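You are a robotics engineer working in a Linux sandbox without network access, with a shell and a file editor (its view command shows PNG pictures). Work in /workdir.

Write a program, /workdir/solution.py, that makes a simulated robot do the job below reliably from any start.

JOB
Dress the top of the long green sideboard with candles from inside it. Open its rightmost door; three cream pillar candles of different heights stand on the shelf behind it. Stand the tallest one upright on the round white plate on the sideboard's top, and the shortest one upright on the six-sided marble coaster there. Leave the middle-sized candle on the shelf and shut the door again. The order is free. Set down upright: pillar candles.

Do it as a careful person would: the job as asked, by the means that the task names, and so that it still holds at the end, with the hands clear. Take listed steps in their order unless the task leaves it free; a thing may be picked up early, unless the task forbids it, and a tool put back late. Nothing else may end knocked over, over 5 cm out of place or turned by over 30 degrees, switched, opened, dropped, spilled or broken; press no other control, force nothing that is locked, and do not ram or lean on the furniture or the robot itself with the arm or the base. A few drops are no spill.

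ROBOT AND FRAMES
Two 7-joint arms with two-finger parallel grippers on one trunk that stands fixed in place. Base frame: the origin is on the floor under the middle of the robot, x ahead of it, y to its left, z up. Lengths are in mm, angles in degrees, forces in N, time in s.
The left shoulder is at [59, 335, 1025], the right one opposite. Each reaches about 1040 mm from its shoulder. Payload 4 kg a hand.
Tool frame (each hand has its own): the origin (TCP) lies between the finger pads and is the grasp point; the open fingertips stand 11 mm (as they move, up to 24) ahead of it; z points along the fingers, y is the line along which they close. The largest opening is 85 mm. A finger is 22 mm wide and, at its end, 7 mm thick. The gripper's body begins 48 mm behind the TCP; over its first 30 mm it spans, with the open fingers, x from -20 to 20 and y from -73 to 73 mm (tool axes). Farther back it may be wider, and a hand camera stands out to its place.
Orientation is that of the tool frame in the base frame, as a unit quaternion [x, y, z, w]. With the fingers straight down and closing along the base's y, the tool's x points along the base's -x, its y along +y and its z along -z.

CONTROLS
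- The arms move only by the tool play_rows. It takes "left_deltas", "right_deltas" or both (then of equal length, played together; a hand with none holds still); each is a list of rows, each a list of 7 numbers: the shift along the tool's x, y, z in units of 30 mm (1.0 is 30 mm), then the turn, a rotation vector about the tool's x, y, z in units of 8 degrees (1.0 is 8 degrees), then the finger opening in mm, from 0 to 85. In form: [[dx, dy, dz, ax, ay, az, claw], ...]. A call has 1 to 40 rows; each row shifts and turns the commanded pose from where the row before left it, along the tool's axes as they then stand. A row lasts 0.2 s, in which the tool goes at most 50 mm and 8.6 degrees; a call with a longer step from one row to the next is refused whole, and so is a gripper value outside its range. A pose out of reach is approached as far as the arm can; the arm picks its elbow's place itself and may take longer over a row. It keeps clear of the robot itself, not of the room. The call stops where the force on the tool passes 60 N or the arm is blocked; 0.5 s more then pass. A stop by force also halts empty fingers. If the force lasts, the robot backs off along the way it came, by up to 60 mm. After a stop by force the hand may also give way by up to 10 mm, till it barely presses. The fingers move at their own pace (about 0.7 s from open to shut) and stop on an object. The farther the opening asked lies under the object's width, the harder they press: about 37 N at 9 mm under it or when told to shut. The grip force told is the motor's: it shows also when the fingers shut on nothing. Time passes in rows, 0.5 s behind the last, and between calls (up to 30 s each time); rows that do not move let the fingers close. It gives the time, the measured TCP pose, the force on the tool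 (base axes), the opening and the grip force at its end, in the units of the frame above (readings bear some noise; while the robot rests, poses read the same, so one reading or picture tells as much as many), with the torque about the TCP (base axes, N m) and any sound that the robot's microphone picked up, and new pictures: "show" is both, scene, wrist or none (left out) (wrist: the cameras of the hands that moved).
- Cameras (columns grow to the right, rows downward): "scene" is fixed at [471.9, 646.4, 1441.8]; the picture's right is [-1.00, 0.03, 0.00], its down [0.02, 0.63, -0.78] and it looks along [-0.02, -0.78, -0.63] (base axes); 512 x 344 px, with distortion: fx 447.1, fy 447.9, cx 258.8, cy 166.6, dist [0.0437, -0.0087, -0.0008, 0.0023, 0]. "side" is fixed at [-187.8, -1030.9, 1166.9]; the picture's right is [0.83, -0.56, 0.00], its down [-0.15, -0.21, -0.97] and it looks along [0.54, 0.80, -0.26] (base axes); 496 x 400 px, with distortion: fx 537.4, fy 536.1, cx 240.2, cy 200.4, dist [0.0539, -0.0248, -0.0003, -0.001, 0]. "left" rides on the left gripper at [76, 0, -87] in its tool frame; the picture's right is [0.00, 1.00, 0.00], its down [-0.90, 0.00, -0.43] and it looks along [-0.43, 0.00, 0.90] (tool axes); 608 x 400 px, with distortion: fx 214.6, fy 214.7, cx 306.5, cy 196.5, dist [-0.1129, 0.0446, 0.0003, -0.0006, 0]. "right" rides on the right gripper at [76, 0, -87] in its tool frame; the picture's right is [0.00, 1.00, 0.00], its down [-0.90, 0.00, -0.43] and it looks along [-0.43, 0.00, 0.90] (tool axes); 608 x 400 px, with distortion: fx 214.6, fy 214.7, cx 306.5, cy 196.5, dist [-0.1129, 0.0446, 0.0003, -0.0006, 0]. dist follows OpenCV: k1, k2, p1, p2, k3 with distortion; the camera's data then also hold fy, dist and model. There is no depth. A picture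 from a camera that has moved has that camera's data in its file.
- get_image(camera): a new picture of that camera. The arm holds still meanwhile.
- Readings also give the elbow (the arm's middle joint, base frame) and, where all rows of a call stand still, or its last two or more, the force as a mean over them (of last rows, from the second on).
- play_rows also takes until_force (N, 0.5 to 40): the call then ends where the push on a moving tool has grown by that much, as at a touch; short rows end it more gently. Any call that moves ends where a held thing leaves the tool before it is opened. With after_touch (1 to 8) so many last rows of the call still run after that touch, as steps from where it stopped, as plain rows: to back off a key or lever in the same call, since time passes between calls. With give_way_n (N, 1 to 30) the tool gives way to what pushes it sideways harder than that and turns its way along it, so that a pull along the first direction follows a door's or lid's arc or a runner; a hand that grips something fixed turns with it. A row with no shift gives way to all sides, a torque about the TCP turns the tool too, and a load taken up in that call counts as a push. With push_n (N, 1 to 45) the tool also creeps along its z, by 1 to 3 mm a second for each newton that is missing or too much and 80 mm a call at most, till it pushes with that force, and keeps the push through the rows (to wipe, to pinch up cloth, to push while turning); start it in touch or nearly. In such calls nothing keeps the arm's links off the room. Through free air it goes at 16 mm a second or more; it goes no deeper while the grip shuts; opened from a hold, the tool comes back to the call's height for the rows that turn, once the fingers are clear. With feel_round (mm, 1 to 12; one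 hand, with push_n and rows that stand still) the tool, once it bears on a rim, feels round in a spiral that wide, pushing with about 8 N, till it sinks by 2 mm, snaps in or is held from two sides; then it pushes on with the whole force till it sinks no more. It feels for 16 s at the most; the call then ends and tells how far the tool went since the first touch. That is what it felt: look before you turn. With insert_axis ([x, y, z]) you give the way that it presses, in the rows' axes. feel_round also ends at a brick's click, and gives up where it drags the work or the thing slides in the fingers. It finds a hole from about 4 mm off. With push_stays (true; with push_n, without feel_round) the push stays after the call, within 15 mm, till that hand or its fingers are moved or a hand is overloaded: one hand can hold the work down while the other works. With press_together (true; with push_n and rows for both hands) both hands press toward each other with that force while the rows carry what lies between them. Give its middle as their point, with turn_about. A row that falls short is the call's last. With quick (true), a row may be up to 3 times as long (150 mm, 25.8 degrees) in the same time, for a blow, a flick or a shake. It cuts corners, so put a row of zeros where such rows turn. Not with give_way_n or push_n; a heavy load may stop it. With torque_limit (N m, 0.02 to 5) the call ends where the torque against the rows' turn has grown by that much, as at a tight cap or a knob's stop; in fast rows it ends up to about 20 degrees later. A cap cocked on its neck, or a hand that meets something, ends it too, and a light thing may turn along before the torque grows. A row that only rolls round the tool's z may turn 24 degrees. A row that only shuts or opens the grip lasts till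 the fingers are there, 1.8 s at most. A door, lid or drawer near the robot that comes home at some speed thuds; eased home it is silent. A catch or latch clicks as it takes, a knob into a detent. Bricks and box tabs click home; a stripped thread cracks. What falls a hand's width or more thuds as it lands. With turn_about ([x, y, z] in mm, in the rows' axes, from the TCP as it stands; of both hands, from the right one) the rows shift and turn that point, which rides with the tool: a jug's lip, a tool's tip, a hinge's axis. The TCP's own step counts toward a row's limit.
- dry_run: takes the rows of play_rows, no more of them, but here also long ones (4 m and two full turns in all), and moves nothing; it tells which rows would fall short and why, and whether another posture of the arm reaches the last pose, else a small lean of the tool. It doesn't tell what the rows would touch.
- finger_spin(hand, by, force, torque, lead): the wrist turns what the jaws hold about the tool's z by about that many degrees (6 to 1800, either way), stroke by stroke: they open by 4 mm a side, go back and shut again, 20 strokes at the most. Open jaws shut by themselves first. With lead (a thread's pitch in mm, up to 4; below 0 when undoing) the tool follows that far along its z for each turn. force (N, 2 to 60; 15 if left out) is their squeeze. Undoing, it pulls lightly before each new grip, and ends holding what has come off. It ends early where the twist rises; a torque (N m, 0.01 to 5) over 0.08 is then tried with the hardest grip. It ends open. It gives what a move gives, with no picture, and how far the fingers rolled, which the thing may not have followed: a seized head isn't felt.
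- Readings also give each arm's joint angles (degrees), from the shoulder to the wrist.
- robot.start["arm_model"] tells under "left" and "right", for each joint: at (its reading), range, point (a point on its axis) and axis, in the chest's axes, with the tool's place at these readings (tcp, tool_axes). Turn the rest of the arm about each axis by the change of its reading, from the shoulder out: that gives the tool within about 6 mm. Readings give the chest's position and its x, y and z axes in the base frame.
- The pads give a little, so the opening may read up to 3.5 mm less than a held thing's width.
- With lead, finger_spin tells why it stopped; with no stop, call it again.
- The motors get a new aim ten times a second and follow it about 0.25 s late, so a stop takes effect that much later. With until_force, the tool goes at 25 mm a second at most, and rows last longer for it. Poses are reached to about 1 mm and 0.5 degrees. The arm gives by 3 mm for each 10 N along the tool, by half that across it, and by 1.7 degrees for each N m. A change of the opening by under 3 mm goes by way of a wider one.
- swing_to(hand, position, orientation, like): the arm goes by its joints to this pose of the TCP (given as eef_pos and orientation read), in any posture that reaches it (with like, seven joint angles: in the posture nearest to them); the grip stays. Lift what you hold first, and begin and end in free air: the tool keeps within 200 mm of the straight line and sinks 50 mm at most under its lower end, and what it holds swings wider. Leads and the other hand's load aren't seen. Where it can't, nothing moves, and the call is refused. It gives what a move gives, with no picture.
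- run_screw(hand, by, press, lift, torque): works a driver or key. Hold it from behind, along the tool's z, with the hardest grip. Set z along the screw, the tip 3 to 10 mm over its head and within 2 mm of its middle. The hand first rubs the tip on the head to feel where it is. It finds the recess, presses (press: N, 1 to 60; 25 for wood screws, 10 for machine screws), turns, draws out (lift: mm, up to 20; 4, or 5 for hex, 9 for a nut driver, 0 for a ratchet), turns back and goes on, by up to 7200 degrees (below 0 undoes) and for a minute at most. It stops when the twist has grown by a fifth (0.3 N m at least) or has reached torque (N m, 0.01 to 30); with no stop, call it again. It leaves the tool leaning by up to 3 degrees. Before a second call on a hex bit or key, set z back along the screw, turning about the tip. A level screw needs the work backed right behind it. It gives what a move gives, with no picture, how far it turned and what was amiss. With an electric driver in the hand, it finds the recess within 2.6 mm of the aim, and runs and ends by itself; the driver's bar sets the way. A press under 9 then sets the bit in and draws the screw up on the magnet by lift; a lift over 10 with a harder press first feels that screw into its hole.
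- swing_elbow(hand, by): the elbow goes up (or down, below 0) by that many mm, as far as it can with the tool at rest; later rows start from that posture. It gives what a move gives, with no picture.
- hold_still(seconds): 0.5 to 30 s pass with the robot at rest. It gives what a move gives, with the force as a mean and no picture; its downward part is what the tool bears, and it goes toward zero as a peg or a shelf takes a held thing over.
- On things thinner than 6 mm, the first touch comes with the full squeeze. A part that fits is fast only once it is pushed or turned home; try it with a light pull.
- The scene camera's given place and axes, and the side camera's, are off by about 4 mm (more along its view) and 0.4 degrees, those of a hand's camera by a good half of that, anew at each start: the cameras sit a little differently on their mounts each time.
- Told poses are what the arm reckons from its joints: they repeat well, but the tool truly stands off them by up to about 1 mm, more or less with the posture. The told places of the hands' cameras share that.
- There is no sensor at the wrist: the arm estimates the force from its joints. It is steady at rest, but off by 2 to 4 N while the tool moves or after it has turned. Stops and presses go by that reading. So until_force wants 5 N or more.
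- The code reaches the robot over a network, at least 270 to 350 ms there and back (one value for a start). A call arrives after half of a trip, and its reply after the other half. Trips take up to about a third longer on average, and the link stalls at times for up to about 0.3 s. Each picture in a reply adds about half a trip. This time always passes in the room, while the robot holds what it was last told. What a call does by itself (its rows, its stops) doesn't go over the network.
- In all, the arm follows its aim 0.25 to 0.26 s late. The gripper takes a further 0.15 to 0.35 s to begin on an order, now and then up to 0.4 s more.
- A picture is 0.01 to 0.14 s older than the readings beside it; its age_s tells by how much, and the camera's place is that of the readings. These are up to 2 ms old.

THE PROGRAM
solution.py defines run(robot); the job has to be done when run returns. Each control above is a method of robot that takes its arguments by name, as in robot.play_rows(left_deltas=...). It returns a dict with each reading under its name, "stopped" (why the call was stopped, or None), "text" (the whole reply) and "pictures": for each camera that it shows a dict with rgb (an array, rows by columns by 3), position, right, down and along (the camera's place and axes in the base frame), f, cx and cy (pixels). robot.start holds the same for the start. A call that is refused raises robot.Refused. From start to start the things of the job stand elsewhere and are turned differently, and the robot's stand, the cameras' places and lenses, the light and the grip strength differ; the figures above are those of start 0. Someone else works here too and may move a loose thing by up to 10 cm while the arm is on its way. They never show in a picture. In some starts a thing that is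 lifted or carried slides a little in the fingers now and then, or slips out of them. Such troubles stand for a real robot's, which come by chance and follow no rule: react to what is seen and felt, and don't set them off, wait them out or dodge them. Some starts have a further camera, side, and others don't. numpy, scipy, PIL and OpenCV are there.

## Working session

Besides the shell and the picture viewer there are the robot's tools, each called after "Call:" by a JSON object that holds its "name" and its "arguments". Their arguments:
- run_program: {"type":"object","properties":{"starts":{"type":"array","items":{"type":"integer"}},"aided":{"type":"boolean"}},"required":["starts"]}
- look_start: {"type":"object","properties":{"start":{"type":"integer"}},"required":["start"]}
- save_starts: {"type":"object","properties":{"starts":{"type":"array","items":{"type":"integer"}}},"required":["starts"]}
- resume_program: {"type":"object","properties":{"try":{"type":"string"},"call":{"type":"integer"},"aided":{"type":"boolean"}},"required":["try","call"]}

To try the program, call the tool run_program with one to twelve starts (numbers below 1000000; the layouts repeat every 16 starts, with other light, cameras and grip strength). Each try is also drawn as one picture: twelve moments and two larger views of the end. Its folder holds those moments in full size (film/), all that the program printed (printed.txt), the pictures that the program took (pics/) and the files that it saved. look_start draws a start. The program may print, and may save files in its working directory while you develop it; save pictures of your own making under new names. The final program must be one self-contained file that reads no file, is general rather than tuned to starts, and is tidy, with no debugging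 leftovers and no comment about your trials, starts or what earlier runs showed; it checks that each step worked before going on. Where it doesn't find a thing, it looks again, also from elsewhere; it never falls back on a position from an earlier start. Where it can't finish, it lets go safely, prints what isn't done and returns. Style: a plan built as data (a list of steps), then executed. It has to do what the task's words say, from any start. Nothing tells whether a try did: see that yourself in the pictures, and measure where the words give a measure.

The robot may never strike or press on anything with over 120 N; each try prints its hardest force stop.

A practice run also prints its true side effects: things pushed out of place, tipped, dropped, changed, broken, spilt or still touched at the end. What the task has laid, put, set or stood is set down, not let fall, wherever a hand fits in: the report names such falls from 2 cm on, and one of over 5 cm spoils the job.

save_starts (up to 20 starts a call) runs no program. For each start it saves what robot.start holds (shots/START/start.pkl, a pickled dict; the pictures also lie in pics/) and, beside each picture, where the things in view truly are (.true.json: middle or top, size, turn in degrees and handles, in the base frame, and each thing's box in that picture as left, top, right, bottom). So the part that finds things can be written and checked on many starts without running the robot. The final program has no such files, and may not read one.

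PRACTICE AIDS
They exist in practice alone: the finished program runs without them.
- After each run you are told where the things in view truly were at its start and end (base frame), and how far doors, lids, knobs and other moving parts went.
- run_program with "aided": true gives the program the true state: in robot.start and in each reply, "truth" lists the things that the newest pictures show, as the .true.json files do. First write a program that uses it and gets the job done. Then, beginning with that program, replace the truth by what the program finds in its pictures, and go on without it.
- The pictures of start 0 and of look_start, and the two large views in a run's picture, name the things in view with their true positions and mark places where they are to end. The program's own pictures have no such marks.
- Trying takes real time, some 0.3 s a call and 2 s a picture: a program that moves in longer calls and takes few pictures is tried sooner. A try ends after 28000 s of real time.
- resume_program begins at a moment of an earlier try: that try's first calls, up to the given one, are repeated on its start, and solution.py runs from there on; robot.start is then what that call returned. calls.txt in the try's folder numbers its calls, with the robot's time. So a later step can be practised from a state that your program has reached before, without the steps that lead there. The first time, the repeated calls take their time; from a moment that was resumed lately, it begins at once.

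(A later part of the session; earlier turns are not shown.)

```bash
cd /workdir; ls; ls dev runs; wc -l dev/*.py; cat dev/p1_geo.py
```

```text
dev
pics
runs
shots
solution.py
start0
dev:
base.py
d_log.py
d_truth.py
e1.py
e2.py
kin0.py
layouts.py
mont.py
p1_geo.py
p2_plan.py
p4_job.py
t_plan.py
viz.py

runs:
002_start9
003_start0
004_start1
004_start10
004_start11
004_start12
004_start2
004_start3
004_start4
004_start5
004_start6
004_start7
004_start8
004_start9
005_start0
005_start4
005_start9
   54 dev/base.py
   53 dev/d_log.py
   16 dev/d_truth.py
   36 dev/e1.py
   36 dev/e2.py
   34 dev/kin0.py
   11 dev/layouts.py
   11 dev/mont.py
  278 dev/p1_geo.py
  340 dev/p2_plan.py
  364 dev/p4_job.py
   18 dev/t_plan.py
   32 dev/viz.py
 1283 total
"""Dress the green sideboard with two of the pillar candles that stand inside it.

Lengths are in mm and angles in degrees. All planning is done in the sideboard's own frame, which
is found from pictures: its origin lies on the floor under the hinge of the rightmost door, u points
into the sideboard, v to the left along its front and z up.
"""
from dataclasses import dataclass, replace

import cv2
import numpy as np
from scipy import ndimage, optimize
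from scipy.spatial.transform import Rotation

HANDS = ("left", "right")
UP = np.array([0.0, 0.0, 1.0])

# The furniture's measures.
TOP_Z, TOP_FRONT, TOP_BACK = 760.0, 11.0, 460.0
SHELF_Z, SHELF_FRONT = 475.0, 85.0
DOOR_FACE, DOOR_WIDTH, DOOR_FOOT_Z, DOOR_TOP_Z = -5.0, 495.0, 232.0, 738.0
TAB_V, TAB_WIDTH, TAB_SPACING, TAB_LIP, TAB_LIP_Z = 467.0, 35.0, 77.0, -25.0, 729.0
CANDLE_RADIUS = 35.0
OPEN_GAP, TAB_GAP, CANDLE_SQUEEZE = 85.0, 62.0, 50.0

# Room kept free, as boxes (low corner, high corner) and upright cylinders (u, v, radius, foot, top).
CARCASS = [
    ((TOP_FRONT, -5, 716), (TOP_BACK, 2100, TOP_Z)),                    # top and its rail
    ((12, -5, 0), (TOP_BACK, 15, TOP_Z)),                               # right wall
    ((0, 0, 620), (95, 42, 680)),                                       # upper hinge
    ((SHELF_FRONT, 0, 0), (TOP_BACK, 2100, SHELF_Z)),                   # shelf
    ((DOOR_FACE, DOOR_WIDTH, 0), (16, 2100, DOOR_TOP_Z)),               # other doors
    ((TAB_LIP, 526, 726), (TOP_FRONT, 562, 742)),                       # next door's tab
    ((TOP_BACK - 15, -100, 0), (900, 2100, 2400)),                      # back and wall
    ((-320, -1600, 0), (700, -340, 1120)),                              # side table and its load
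]
ORNAMENTS = [
    ((208, 216, TOP_Z), (336, 342, 1270)),                              # lamp
    ((190, 535, TOP_Z), (265, 600, 975)),                               # bowl's end with its tag
    ((110, 575, TOP_Z), (370, 700, 975)),
    ((50, 660, TOP_Z), (TOP_BACK, 1150, 975)),                          # bowl
    ((50, 1100, TOP_Z), (TOP_BACK, 2100, 1600)),                        # what stands beyond it
]
LAMPSHADE = (272, 279, 215, 1255, 1560)
DOOR = [((DOOR_FACE, 0, DOOR_FOOT_Z), (15, DOOR_WIDTH, DOOR_TOP_Z)),
        ((TAB_LIP, 449, 726), (10, 485, 742))]

# The robot's own trunk, in the base frame.
TRUNK_BOXES = [((-92, -465, 695), (172, 465, 740)), ((-110, -110, 1520), (110, 110, 1800))]
TRUNK_POSTS = [(0, 0, 80, 0, 700), (-39, 0, 35, 740, 1800),
               (60, 330, 52, 740, 1040), (60, -330, 52, 740, 1040)]

# The hand as balls in the tool frame: x, y, z, radius, and how much of a jaw's travel each shares.
FINGER_BALLS = np.array([(x, side * y, z, r, side * share) for side in (-1, 1) for x in (-8, 8)
                         for y, z, r, share in ((46.5, 9, 4, 1), (46.5, -6, 4, 1), (52, -24, 7, 1),
                                                (67, -40, 8, 0.9))])
HAND_BALLS = np.array([(0, 60, -62, 18, 0.3), (0, -60, -62, 18, -0.3), (0, 55, -88, 18, 0),
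                       (0, -55, -88, 18, 0), (0, 22, -68, 22, 0), (0, -22, -68, 22, 0),
                       (83, 10, -98, 22, 0), (83, -10, -98, 22, 0), (-40, 0, -102, 26, 0),
                       (60, 28, -153, 25, 0), (60, -28, -153, 25, 0), (60, 0, -153, 25, 0),
                       (0, 0, -112, 41, 0), (0, 0, -148, 41, 0), (0, 0, -184, 40, 0),
                       (0, 0, -220, 41, 0), (0, 0, -262, 48, 0), (0, 0, -309, 60, 0)])
UPPER_ARM = [(0.4, 56), (0.55, 56), (0.7, 56), (0.85, 62), (1.0, 72)]   # share of the link, radius
FOREARM = [(0.2, 60), (0.4, 52), (0.6, 50), (0.8, 54)]
CAMERA_AT = np.array([76.0, 0.0, -87.0])


class Failure(Exception):
    """A step could not be done."""


# ---------------------------------------------------------------- geometry

def vectors(*parts):
    """Stack numbers or arrays, broadcast against each other, along a new last axis."""
    return np.stack(np.broadcast_arrays(*parts), -1).astype(float)


def length(v):
    return np.sqrt(np.einsum("...i,...i->...", v, v))


def direction(heading, pitch=0.0):
    """The unit vector with this heading, pitched down by this much."""
    h, p = np.radians(heading), np.radians(pitch)
    return vectors(np.cos(h) * np.cos(p), np.sin(h) * np.cos(p), -np.sin(p))


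def about_z(angle):
    return np.stack([direction(angle), direction(angle + 90.0), direction(angle, -90.0)], -1)


def tool_axes(heading, pitch, roll=0.0):
    """Tool axes whose fingers point that way; with no roll the camera rides on top."""
    heading, pitch, roll = np.broadcast_arrays(heading, pitch, roll)
    level = np.stack([direction(heading, pitch - 90.0), direction(heading - 90.0),
                      direction(heading, pitch)], -1)
    return level @ about_z(roll)


def turned(axes, v):
    return (axes @ np.asarray(v, float)[..., None])[..., 0]


def turn_between(a, b):
    """The rotation vector (radians, outer frame) that takes axes a to axes b."""
    return Rotation.from_matrix(b @ np.swapaxes(a, -1, -2)).as_rotvec()


@dataclass(frozen=True)
class Site:
    """Where the sideboard stands in the base frame."""
    x: float = 0.0
    y: float = 0.0
    yaw: float = 0.0

    @property
    def axes(self):
        return about_z(self.yaw)

    def to_base(self, points):
        return points @ self.axes.T + (self.x, self.y, 0.0)

    def from_base(self, points):
        return (np.asarray(points, float) - (self.x, self.y, 0.0)) @ self.axes


@dataclass(frozen=True)
class Candle:
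    """An upright candle: the middle of its foot, and its height."""
    u: float
    v: float
    z: float
    height: float

    @property
    def foot(self):
        return np.array([self.u, self.v, self.z])

    @property
    def post(self):
        return self.u, self.v, CANDLE_RADIUS, self.z, self.z + self.height


def box_distance(points, boxes):
    """Distance from each point to the nearest box; below 0 inside one."""
    parts, nearest = np.moveaxis(points, -1, 0).astype(np.float32), np.float32(1e4)
    for low, high in boxes:
        out = [np.maximum(a - part, part - b) for part, a, b in zip(parts, low, high)]
        outside = np.sqrt(sum(np.maximum(o, 0) ** 2 for o in out))
        nearest = np.minimum(nearest, outside + np.minimum(np.maximum.reduce(out), 0))
    return nearest


def post_distance(points, posts):
    """Distance from each point to the nearest upright cylinder; below 0 inside one."""
    (x, y, z), nearest = np.moveaxis(points, -1, 0), np.full(points.shape[:-1], 1e4)
    for u, v, radius, foot, top in posts:
        side, end = np.sqrt((x - u) ** 2 + (y - v) ** 2) - radius, np.maximum(foot - z, z - top)
        outside = np.sqrt(np.maximum(side, 0) ** 2 + np.maximum(end, 0) ** 2)
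        nearest = np.minimum(nearest, outside + np.minimum(np.maximum(side, end), 0))
    return nearest


def ball_distance(points, balls):
    """Distance from each point to the nearest ball (rows of x, y, z, radius)."""
    flat, middles = points.reshape(-1, 3).astype(np.float32), balls[:, :3].astype(np.float32)
    squares = (flat ** 2).sum(1)[:, None] - 2 * flat @ middles.T + (middles ** 2).sum(1)
    gaps = np.sqrt(np.maximum(squares, 0)) - balls[:, 3].astype(np.float32)
    return gaps.min(1).reshape(points.shape[:-1])


@dataclass(frozen=True)
class Room:
    """All that an arm has to keep clear of. A door angle of None leaves the door out."""
    site: Site
    door: object = 0.0
    posts: tuple = ()
    balls: object = None

    def trunk_distance(self, points):
        points = self.site.to_base(points)
        return np.minimum(box_distance(points, TRUNK_BOXES), post_distance(points, TRUNK_POSTS))

    def distance(self, points):
        nearest = np.minimum(box_distance(points, CARCASS + ORNAMENTS), self.trunk_distance(points))
        nearest = np.minimum(nearest, post_distance(points, (LAMPSHADE, *self.posts)))
        if self.door is not None:
            nearest = np.minimum(nearest, box_distance(points @ about_z(self.door), DOOR))
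        if self.balls is not None:
            nearest = np.minimum(nearest, ball_distance(points, self.balls))
        return nearest


class Arm:
    """One arm's kinematics in the sideboard's frame, for many postures at once."""

    def __init__(self, start, hand, site):
        model = start["arm_model"][hand]
        axes = site.axes.T @ np.array(start["chest axes"]).T
        chest = site.from_base(start["chest position"])
        self.hand = hand
        self.home = np.array(model["at"], float)
        self.low, self.high = np.array(model["range"], float).T
        self.points = np.array(model["point"]) @ axes.T + chest
        spins = np.array(model["axis"]) @ axes.T
        self.spins = spins / length(spins)[:, None]
        self.skews = np.cross(np.eye(3), self.spins[:, None])
        self.tcp = axes @ model["tcp"] + chest
        self.tool = Rotation.from_matrix(axes @ np.array(model["tool_axes"]).T).as_matrix()
        self.shoulder = self.points[1]
        self.wrist_back = length(self.tcp - self.points[5])
        self.span = length(self.points[3] - self.shoulder) + length(self.points[5] - self.points[3])

    def pose(self, q):
        """TCP, tool axes, joint places and Jacobian (metres, radians) of each posture."""
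        angles = np.radians(q - self.home)[..., None, None]
        own = np.eye(3) + np.sin(angles) * self.skews + (1 - np.cos(angles)) * (self.skews @ self.skews)
        axes, places, spins = np.eye(3), [np.broadcast_to(self.points[0], (len(q), 3))], []
        for i, link in enumerate(np.diff(np.vstack([self.points, self.tcp]), axis=0)):
            axes = axes @ own[:, i]
            spins.append(axes @ self.spins[i])
            places.append(places[-1] + axes @ link)
        tcp, joints, spins = places[-1], np.stack(places[:-1], 1), np.stack(spins, 1)
        jacobian = np.concatenate([np.cross(spins, tcp[:, None] - joints) / 1000, spins], 2)
        return tcp, axes @ self.tool, joints, jacobian.transpose(0, 2, 1)

    def approach(self, q, tcp, axes, rounds, damping=1e-5):
        """Move each posture to its pose by the least joint travel, as the arm itself does."""
        for _ in range(rounds):
            at, now, _, jacobian = self.pose(q)
            miss = np.hstack([(tcp - at) / 1000, turn_between(now, axes)])[..., None]
            back = jacobian.transpose(0, 2, 1)
            step = np.degrees(back @ np.linalg.solve(jacobian @ back + damping * np.eye(6), miss))[..., 0]
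            q = q + step * np.minimum(1, 45 / (np.abs(step).max(1, keepdims=True) + 1e-9))
        return q

    def may_reach(self, tcp, axes):
        return length(tcp - self.wrist_back * axes[..., 2] - self.shoulder) < self.span

    def balls(self, pose, gap):
        """Middles (posture, ball, 3) and radii of the balls that cover fingers, hand and arm."""
        tcp, axes, joints, _ = pose
        local, radii = hand_balls(gap)
        links = [(joints[:, a] + share * (joints[:, b] - joints[:, a]), radius)
                 for a, b, parts in ((1, 3, UPPER_ARM), (3, 5, FOREARM)) for share, radius in parts]
        middles = np.concatenate([tcp[:, None] + local @ axes.transpose(0, 2, 1),
                                  np.stack([middle for middle, _ in links], 1)], 1)
        return middles, np.r_[radii, [radius for _, radius in links]]

    def volume(self, postures, gap=OPEN_GAP, grow=0.0):
        """The room that these postures take up, as rows of x, y, z, radius."""
        middles, radii = self.balls(self.pose(np.atleast_2d(postures)), gap)
        radii = np.broadcast_to(radii + grow, middles.shape[:2])
        balls = np.concatenate([middles, radii[..., None]], 2).reshape(-1, 4)
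        return balls[np.unique(np.round(balls / 25), axis=0, return_index=True)[1]]

    def margin(self, q, room, gap=OPEN_GAP, pose=None):
        """How safe each posture is, in mm or their like: the least of its clearances."""
        pose = pose or self.pose(q)
        middles, radii = self.balls(pose, gap)
        clear = least_clearance(room.distance(middles) - radii)
        inside = np.minimum(q - self.low, self.high - q).min(1)
        return np.minimum(clear, 2.0 * (inside - 2.0))


def least_clearance(gaps):
    """The least gap of each row of balls; the fingers' place is known best, so theirs count more."""
    count = len(FINGER_BALLS)
    return np.minimum(2.5 * gaps[:, :count].min(1), gaps[:, count:].min(1))


def hand_balls(gap):
    balls = np.vstack([FINGER_BALLS, HAND_BALLS])
    local = balls[:, :3].copy()
    local[:, 1] -= balls[:, 4] * (OPEN_GAP - gap) / 2
    local[:, 2] += np.abs(balls[:, 4]) * (OPEN_GAP - gap) * 0.18
    return local, balls[:, 3]
```

```bash
cd /workdir; cat dev/p2_plan.py
```

```text
# ---------------------------------------------------------------- planning

AMPLE = 22.0    # a margin beyond this makes a route no better
LEAST = 1.5     # a route with less margin is given up


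class Routes:
    """A batch of candidate tool paths for one arm, each with the postures it leads through.

    Every entry of `data` has one row per route. Routes branch over options, grow by straight legs
    and are dropped as soon as they come too near to anything.
    """

    def __init__(self, arm, **data):
        self.arm = arm
        self.data = {"margin": np.array([AMPLE]), "cost": np.zeros(1),
                     **{name: np.asarray(value, float)[None] for name, value in data.items()}}

    def __len__(self):
        return len(self.data["margin"])

    def __getitem__(self, name):
        return self.data[name]

    def __setitem__(self, name, value):
        self.data[name] = value

    def keep(self, which):
        self.data = {name: value[which] for name, value in self.data.items()}
        return self

    def branch(self, **options):
        for name, values in options.items():
            count = len(self)
            self.keep(np.repeat(np.arange(count), len(values)))
            self[name] = np.tile(np.asarray(values, float), count)
        return self

    def worth(self):
        return self["margin"] - self["cost"]

    def prune(self, count, *kinds):
        """Keep the best routes, taking in turn from each kind so that all kinds stay alive."""
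        self.keep(np.argsort(-self.worth(), kind="stable"))
        if kinds and len(self):
            kind = np.unique(np.column_stack([self[name] for name in kinds]), axis=0, return_inverse=True)[1]
            seen, rank = {}, []
            for k in kind.ravel():
                seen[k] = seen.get(k, -1) + 1
                rank.append(seen[k])
            self.keep(np.argsort(rank, kind="stable"))
        return self.keep(slice(count))

    def limit(self, margin):
        self["margin"] = np.minimum(self["margin"], margin)
        return self.keep(self["margin"] >= LEAST)

    def begin(self, tcp, axes, room, gap, seeds, rng):
        """Find postures for each route's first pose, from random seeds."""
        self["tcp"], self["axes"] = tcp, axes
        self.keep(self.arm.may_reach(tcp, axes))
        local, radii = hand_balls(gap)
        middles = self["tcp"][:, None] + local @ self["axes"].transpose(0, 2, 1)
        self.limit(least_clearance(room.distance(middles) - radii))
        if len(self):
            self.branch(seed=np.arange(seeds))
            q = rng.uniform((-90, 15, -100, 40, -170, -90, -170), (90, 90, 100, 120, 170, 90, 170), (len(self), 7))
            q = self.arm.approach(q, self["tcp"], self["axes"], 12, 2e-3)
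            q = self.arm.approach(q, self["tcp"], self["axes"], 4)
            self["q"] = (q + 180) % 360 - 180
            self.judge(room, gap)
        return self

    def judge(self, room, gap):
        """Weigh the present postures: clearance, joint limits, singularity and the held candle."""
        pose = self.arm.pose(self["q"])
        tcp, axes, _, jacobian = pose
        agility = np.sqrt(np.abs(np.linalg.eigvalsh(jacobian @ jacobian.transpose(0, 2, 1))[:, 0]))
        margin = np.minimum(self.arm.margin(self["q"], room, gap, pose), 600 * (agility - 0.012))
        if "load" in self.data:
            held = tcp[:, None] + self["load"][..., None] * UP
            margin = np.minimum(margin, room.distance(held).min(1) - CANDLE_RADIUS)
        missed = (length(tcp - self["tcp"]) > 2) | (length(turn_between(axes, self["axes"])) > 0.02)
        return self.limit(np.where(missed, -1, margin))

    def go(self, name, tcp, axes, room, gap):
        """Add a straight leg to these poses, and note them under the name."""
        if not len(self):
            return self
        tcp = np.broadcast_to(tcp, (len(self), 3))
        axes = np.broadcast_to(axes, (len(self), 3, 3))
        self[name], self[name + " axes"] = tcp, axes
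        steps = max(length(tcp - self["tcp"]).max() / 25, length(turn_between(self["axes"], axes)).max() / 0.1)
        for left in range(int(steps) + 1, 0, -1):
            turn = turn_between(self["axes"], self[name + " axes"]) / left
            self["tcp"] = self["tcp"] + (self[name] - self["tcp"]) / left
            self["axes"] = Rotation.from_rotvec(turn).as_matrix() @ self["axes"]
            self["q"] = self.arm.approach(self["q"], self["tcp"], self["axes"], 2)
            self[f"posture {len(self.data)}"] = self["q"]
            if not len(self.judge(room, gap)):
                break
        return self

    def ranked(self):
        """The routes one by one as plain dicts, best first."""
        for i in np.argsort(-self.worth()):
            route = {name: value[i] for name, value in self.data.items()}
            postures = [value for name, value in route.items() if name.startswith("posture")]
            yield {**route, "hand": self.arm.hand, "worth": route["margin"] - route["cost"],
                   "postures": np.array(postures + [route["q"]])}


def best_first(batches):
    return sorted((route for routes in batches for route in routes.ranked()), key=lambda r: -r["worth"])


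def joint_travel(a, b):
    """A measure of the work of swinging between postures; the big joints count most."""
    return np.abs(a - b) @ (1.0, 1.0, 0.8, 0.8, 0.4, 0.5, 0.25)


def swing_margin(arm, a, b, room, gap):
    """The least margin on the straight joint paths from postures a to postures b, and ahead."""
    a, b = np.broadcast_arrays(np.atleast_2d(a), np.atleast_2d(b))
    steps = int(np.clip(joint_travel(a, b).max() / 4, 4, 70))
    shares = np.linspace(0, 1, steps + 1)
    least, alive = np.full(len(a), np.inf), np.arange(len(a))
    ends = [arm.margin(end, room, gap)[:, None] for end in (a, b)]
    travel = joint_travel(a, b)[:, None]
    for offset in (2, 0, 1, 3):
        part = shares[offset::4]
        q = a[alive, None] + part[:, None] * (b - a)[alive, None]
        margin = arm.margin(q.reshape(-1, 7), room, gap).reshape(len(alive), len(part))
        wanted = np.minimum(np.minimum(ends[0][alive] - 2 + part * travel[alive] * 0.7,
                                       ends[1][alive] - 2 + (1 - part) * travel[alive] * 0.7), AMPLE)
        least[alive] = np.minimum(least[alive], (margin - wanted).min(1))
        alive = alive[least[alive] >= 0]
        if not len(alive):
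            break
    return least


def find_swing(arm, start, goal, room, gap, rng):
    """Postures that lead clear of everything from start to goal, or None."""
    if swing_margin(arm, start, goal, room, gap)[0] >= 0:
        return [goal]
    paths = [[[start]], [[goal]]]
    for spread in (15, 25, 40, 40, 60):
        vias = start + rng.uniform(-0.1, 1.1, (240, 1)) * (goal - start) + rng.normal(0, spread, (240, 7))
        vias = vias[arm.margin(vias, room, gap) > AMPLE][:90]
        if not len(vias):
            continue
        reached = []
        for tree in paths:
            costs = np.array([joint_travel(path[-1], vias) + 0.3 * path_travel(path) for path in tree])
            nearest = [tree[i] for i in costs.argmin(0)]
            clear = swing_margin(arm, np.array([path[-1] for path in nearest]), vias, room, gap) >= 0
            reached.append({i: nearest[i] + [vias[i]] for i in np.flatnonzero(clear)})
            tree.extend(reached[-1].values())
        joined = [reached[0][i] + reached[1][i][-2::-1] for i in reached[0] if i in reached[1]]
        if joined:
            return min(joined, key=path_travel)[1:]
    return None


def path_travel(path):
    return sum(joint_travel(a, b) for a, b in zip(path, path[1:]))


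def split_swing(arm, a, b):
    """Cut a swing into hops in which the tool keeps near its straight line, as swing_to demands."""
    shares = np.linspace(0, 1, 13)[:, None]
    tcp = arm.pose(a + shares * (b - a))[0]
    strays = length(tcp - (tcp[0] + shares * (tcp[-1] - tcp[0]))).max()
    if strays < 130 and tcp[:, 2].min() > min(tcp[0, 2], tcp[-1, 2]) - 30 and np.abs(b - a).max() < 150:
        return [b]
    return split_swing(arm, a, (a + b) / 2) + split_swing(arm, (a + b) / 2, b)


def tab_pose(angle, pitch, roll, back=0.0):
    """The pose that holds the door's tab by its two sides, or stands back from it along the fingers."""
    fingers = direction(0.0, pitch)
    corner = 21 * fingers + 11 * direction(0.0, pitch - 90.0)
    hold = vectors(DOOR_FACE - 4.5 - np.maximum(corner[..., 0], 11), TAB_V, TAB_LIP_Z + 10)
    return turned(about_z(angle), hold - back * fingers), tool_axes(angle, pitch, roll)


def widest_door(room):
    """The widest angle to which the door swings clear of the robot's trunk."""
    edge = vectors(np.array([TAB_LIP, DOOR_FACE, 15, 15]), np.array([485, DOOR_WIDTH, DOOR_WIDTH, DOOR_WIDTH]),
                   np.array([730, 730, 730, 400]))
    angles = np.arange(0.0, 91.0)
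    clear = room.trunk_distance(edge @ about_z(angles).transpose(0, 2, 1)).min(1) > 15
    return angles[np.cumprod(clear).sum() - 1]


def door_routes(arm, now, room, first, last, rng):
    """Ways to take the tab at one door angle and lead it to another."""
    routes = Routes(arm).branch(pitch=(66, 74, 82, 90, 98, 106), roll=(0, 180))
    routes.begin(*tab_pose(first, routes["pitch"], routes["roll"], 75), replace(room, door=first), TAB_GAP, 40, rng)
    if not len(routes):
        return routes
    routes["start"] = routes["q"]
    routes["cost"] = joint_travel(routes["q"], now) / 60 + np.abs(routes["pitch"] - 86) / 10
    routes.prune(120, "pitch", "roll")
    free = replace(room, door=None)
    routes.go("hold", *tab_pose(first, routes["pitch"], routes["roll"]), free, TAB_GAP)
    for angle in np.linspace(first, last, int(abs(last - first) / 6) + 2)[1:]:
        routes.go("lead", *tab_pose(angle, routes["pitch"], routes["roll"]), free, TAB_GAP)
    return routes.go("leave", *tab_pose(last, routes["pitch"], routes["roll"], 75), free, TAB_GAP)


STAND_OFF, LIFT, CARRY_Z, OUTSIDE_U = 125.0, 14.0, TOP_Z + 45.0, -62.0


def grasp_options(routes, candle):
    """Branch over the side grips of a candle; `rise` is the TCP's height over its foot."""
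    inside = candle.z < TOP_Z - 50
    routes.branch(heading=np.arange(-50, 51, 10) if inside else np.arange(-75, 76, 15),
                  pitch=(8, 15, 22, 29, 36), roll=(0,), under=(28, 42, 60))
    routes["rise"] = candle.height - routes["under"]
    sine, cosine = np.sin(np.radians(routes["pitch"])), np.cos(np.radians(routes["pitch"]))
    palm_to_rim = (48 - CANDLE_RADIUS * cosine - routes["under"] * sine)
    palm_to_side = 48 * cosine - 20 * sine - CANDLE_RADIUS
    routes["cost"] = np.abs(routes["pitch"] - 18) / 8 + np.abs(routes["under"] - 42) / 14
    return routes.keep((routes["rise"] >= 0.5 * candle.height) & (np.maximum(palm_to_rim, palm_to_side) >= 4))


def grip_axes(routes, heading="heading"):
    return tool_axes(routes[heading], routes["pitch"], routes["roll"])


def grasp_routes(arm, now, room, candle, rng):
    """Ways to come from free air to a grip round a candle, planned backward from the grip."""
    routes = grasp_options(Routes(arm), candle)
    routes.begin(candle.foot + routes["rise"][:, None] * UP, grip_axes(routes), room, OPEN_GAP, 20, rng)
    if not len(routes):
        return routes
    routes["grip"], routes["grip q"] = routes["tcp"], routes["q"]
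    routes["cost"] = routes["cost"] + joint_travel(routes["q"], now) / 100
    routes.prune(260, "heading", "pitch")
    routes.go("stand off", routes["grip"] - STAND_OFF * direction(routes["heading"]), grip_axes(routes), room, OPEN_GAP)
    if not len(routes):
        return routes
    if candle.z < TOP_Z - 50:
        routes.branch(aside=(-70, 0, 70))
        entry = vectors(OUTSIDE_U, routes["stand off"][:, 1] + routes["aside"], routes["grip"][:, 2] + 20)
        routes["cost"] = routes["cost"] + np.abs(routes["aside"]) / 200
        routes.go("entry", entry, grip_axes(routes), room, OPEN_GAP)
    else:
        routes.go("entry", routes["stand off"] + 40 * UP, grip_axes(routes), room, OPEN_GAP)
    routes["start"] = routes["q"]
    routes.prune(90, "heading", "pitch")
    if len(routes):
        routes["q"], routes["tcp"], routes["axes"] = routes["grip q"], routes["grip"], grip_axes(routes)
    return routes


def take_load(routes, height):
    """From here on the routes carry the candle, as three balls along its axis."""
    routes["load"] = np.linspace(CANDLE_RADIUS + 25, max(height - 22, CANDLE_RADIUS + 25), 3) - routes["rise"][:, None]


def add_way_out(routes, room):
    """Lift the held candle, draw it out of the cupboard and raise it over the top's edge."""
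    gap = 2 * CANDLE_RADIUS
    routes.go("lifted", routes["tcp"] + LIFT * UP, grip_axes(routes), room, gap)
    routes.branch(back=(40, 100))
    routes.go("drawn", routes["tcp"] - routes["back"][:, None] * direction(routes["heading"]), grip_axes(routes), room, gap)
    routes.prune(100, "heading", "pitch").branch(shift=(-130, -60, 0, 60, 130), swerve=(-25, 0, 25))
    routes["out heading"] = routes["heading"] + routes["swerve"]
    routes["cost"] = routes["cost"] + np.abs(routes["shift"]) / 150 + np.abs(routes["swerve"]) / 50
    routes.go("outside", vectors(OUTSIDE_U, routes["tcp"][:, 1] + routes["shift"], routes["tcp"][:, 2]),
              grip_axes(routes, "out heading"), room, gap)
    routes.prune(200, "out heading", "shift", "pitch")
    routes.go("raised", vectors(OUTSIDE_U, routes["tcp"][:, 1], CARRY_Z + routes["rise"]),
              grip_axes(routes, "out heading"), room, gap)
    return routes.prune(50, "out heading", "pitch")


def add_way_down(routes, room, spot):
    """Carry the raised candle over a spot, set it down there and draw the open hand back."""
    gap = 2 * CANDLE_RADIUS
    routes.branch(**{"last heading": np.arange(-60, 61, 15), "lead in": (0, 110)})
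    if not len(routes):
        return routes
    heading = np.degrees(np.arctan2(-routes["axes"][:, 0, 1], routes["axes"][:, 1, 1]))
    heading = (heading + 90) % 180 - 90
    routes["cost"] = routes["cost"] + np.abs(routes["last heading"] - heading) / 60 + routes["lead in"] / 200

    def over(z):
        return vectors(spot[0], spot[1], z + routes["rise"])

    routes.keep(routes.arm.may_reach(over(spot[2]), grip_axes(routes, "last heading")))
    routes.go("before", over(CARRY_Z) - routes["lead in"][:, None] * direction(routes["last heading"]),
              grip_axes(routes, "last heading"), room, gap)
    routes.go("over", over(CARRY_Z), grip_axes(routes, "last heading"), room, gap)
    routes.go("down", over(spot[2]), grip_axes(routes, "last heading"), room, gap)
    routes.data.pop("load")
    return routes.go("away", routes["tcp"] - STAND_OFF * direction(routes["last heading"]) + 20 * UP,
                     grip_axes(routes, "last heading"), room, OPEN_GAP)


def fetch_routes(arm, now, room, candle, spot, rng):
    """Ways for one arm to fetch a candle from the shelf or the top and stand it on a spot."""
    routes = grasp_routes(arm, now, room, candle, rng)
    if not len(routes):
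        return routes
    take_load(routes, candle.height)
    if candle.z < TOP_Z - 50:
        add_way_out(routes, room)
    else:
        routes.go("raised", vectors(candle.u, candle.v, CARRY_Z + routes["rise"]), grip_axes(routes), room, OPEN_GAP)
    return add_way_down(routes, room, spot)


def view_routes(arm, now, room, sights, ranges, elevations, headings, rng, blockers=None):
    """Postures from which the hand's camera has all the sights in the open part of its picture."""
    sights = np.atleast_2d(sights)
    count = 700
    routes = Routes(arm).branch(distance=rng.uniform(*ranges, count))
    heading, elevation = rng.uniform(*headings, count), rng.uniform(*elevations, count)
    eye = sights.mean(0) - routes["distance"][:, None] * direction(heading, elevation)
    roll = rng.choice([0.0, 180.0], count) + rng.normal(0, 25, count)
    axes = tool_axes(heading, elevation, roll) @ Rotation.from_euler("y", 13, degrees=True).as_matrix()
    routes["eye"], routes["tcp"], routes["axes"] = eye, eye - turned(axes, CAMERA_AT), axes
    seen = (sights - eye[:, None]) @ axes
    tilt = np.degrees(np.arctan2(-seen[..., 0], seen[..., 2]))
    framed = (tilt > -10) & (tilt < 32) & (np.abs(seen[..., 1]) < seen[..., 2])
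    lines = eye[:, None, None] + np.linspace(0.05, 0.85, 17)[:, None] * (sights - eye[:, None])[:, :, None]
    hidden = (replace(room, posts=(), balls=blockers).distance(lines) < 4).any(2)
    routes["cost"] = 12 * (hidden | ~framed).mean(1) * len(sights) ** 0.5 + routes["distance"] / 100
    routes.keep(arm.may_reach(routes["tcp"], axes)).prune(160)
    routes.begin(routes["tcp"], routes["axes"], room, OPEN_GAP, 5, rng)
    if len(routes):
        routes["start"] = routes["q"]
        routes["cost"] = routes["cost"] + joint_travel(routes["q"], now) / 80
    return routes.prune(25)
```

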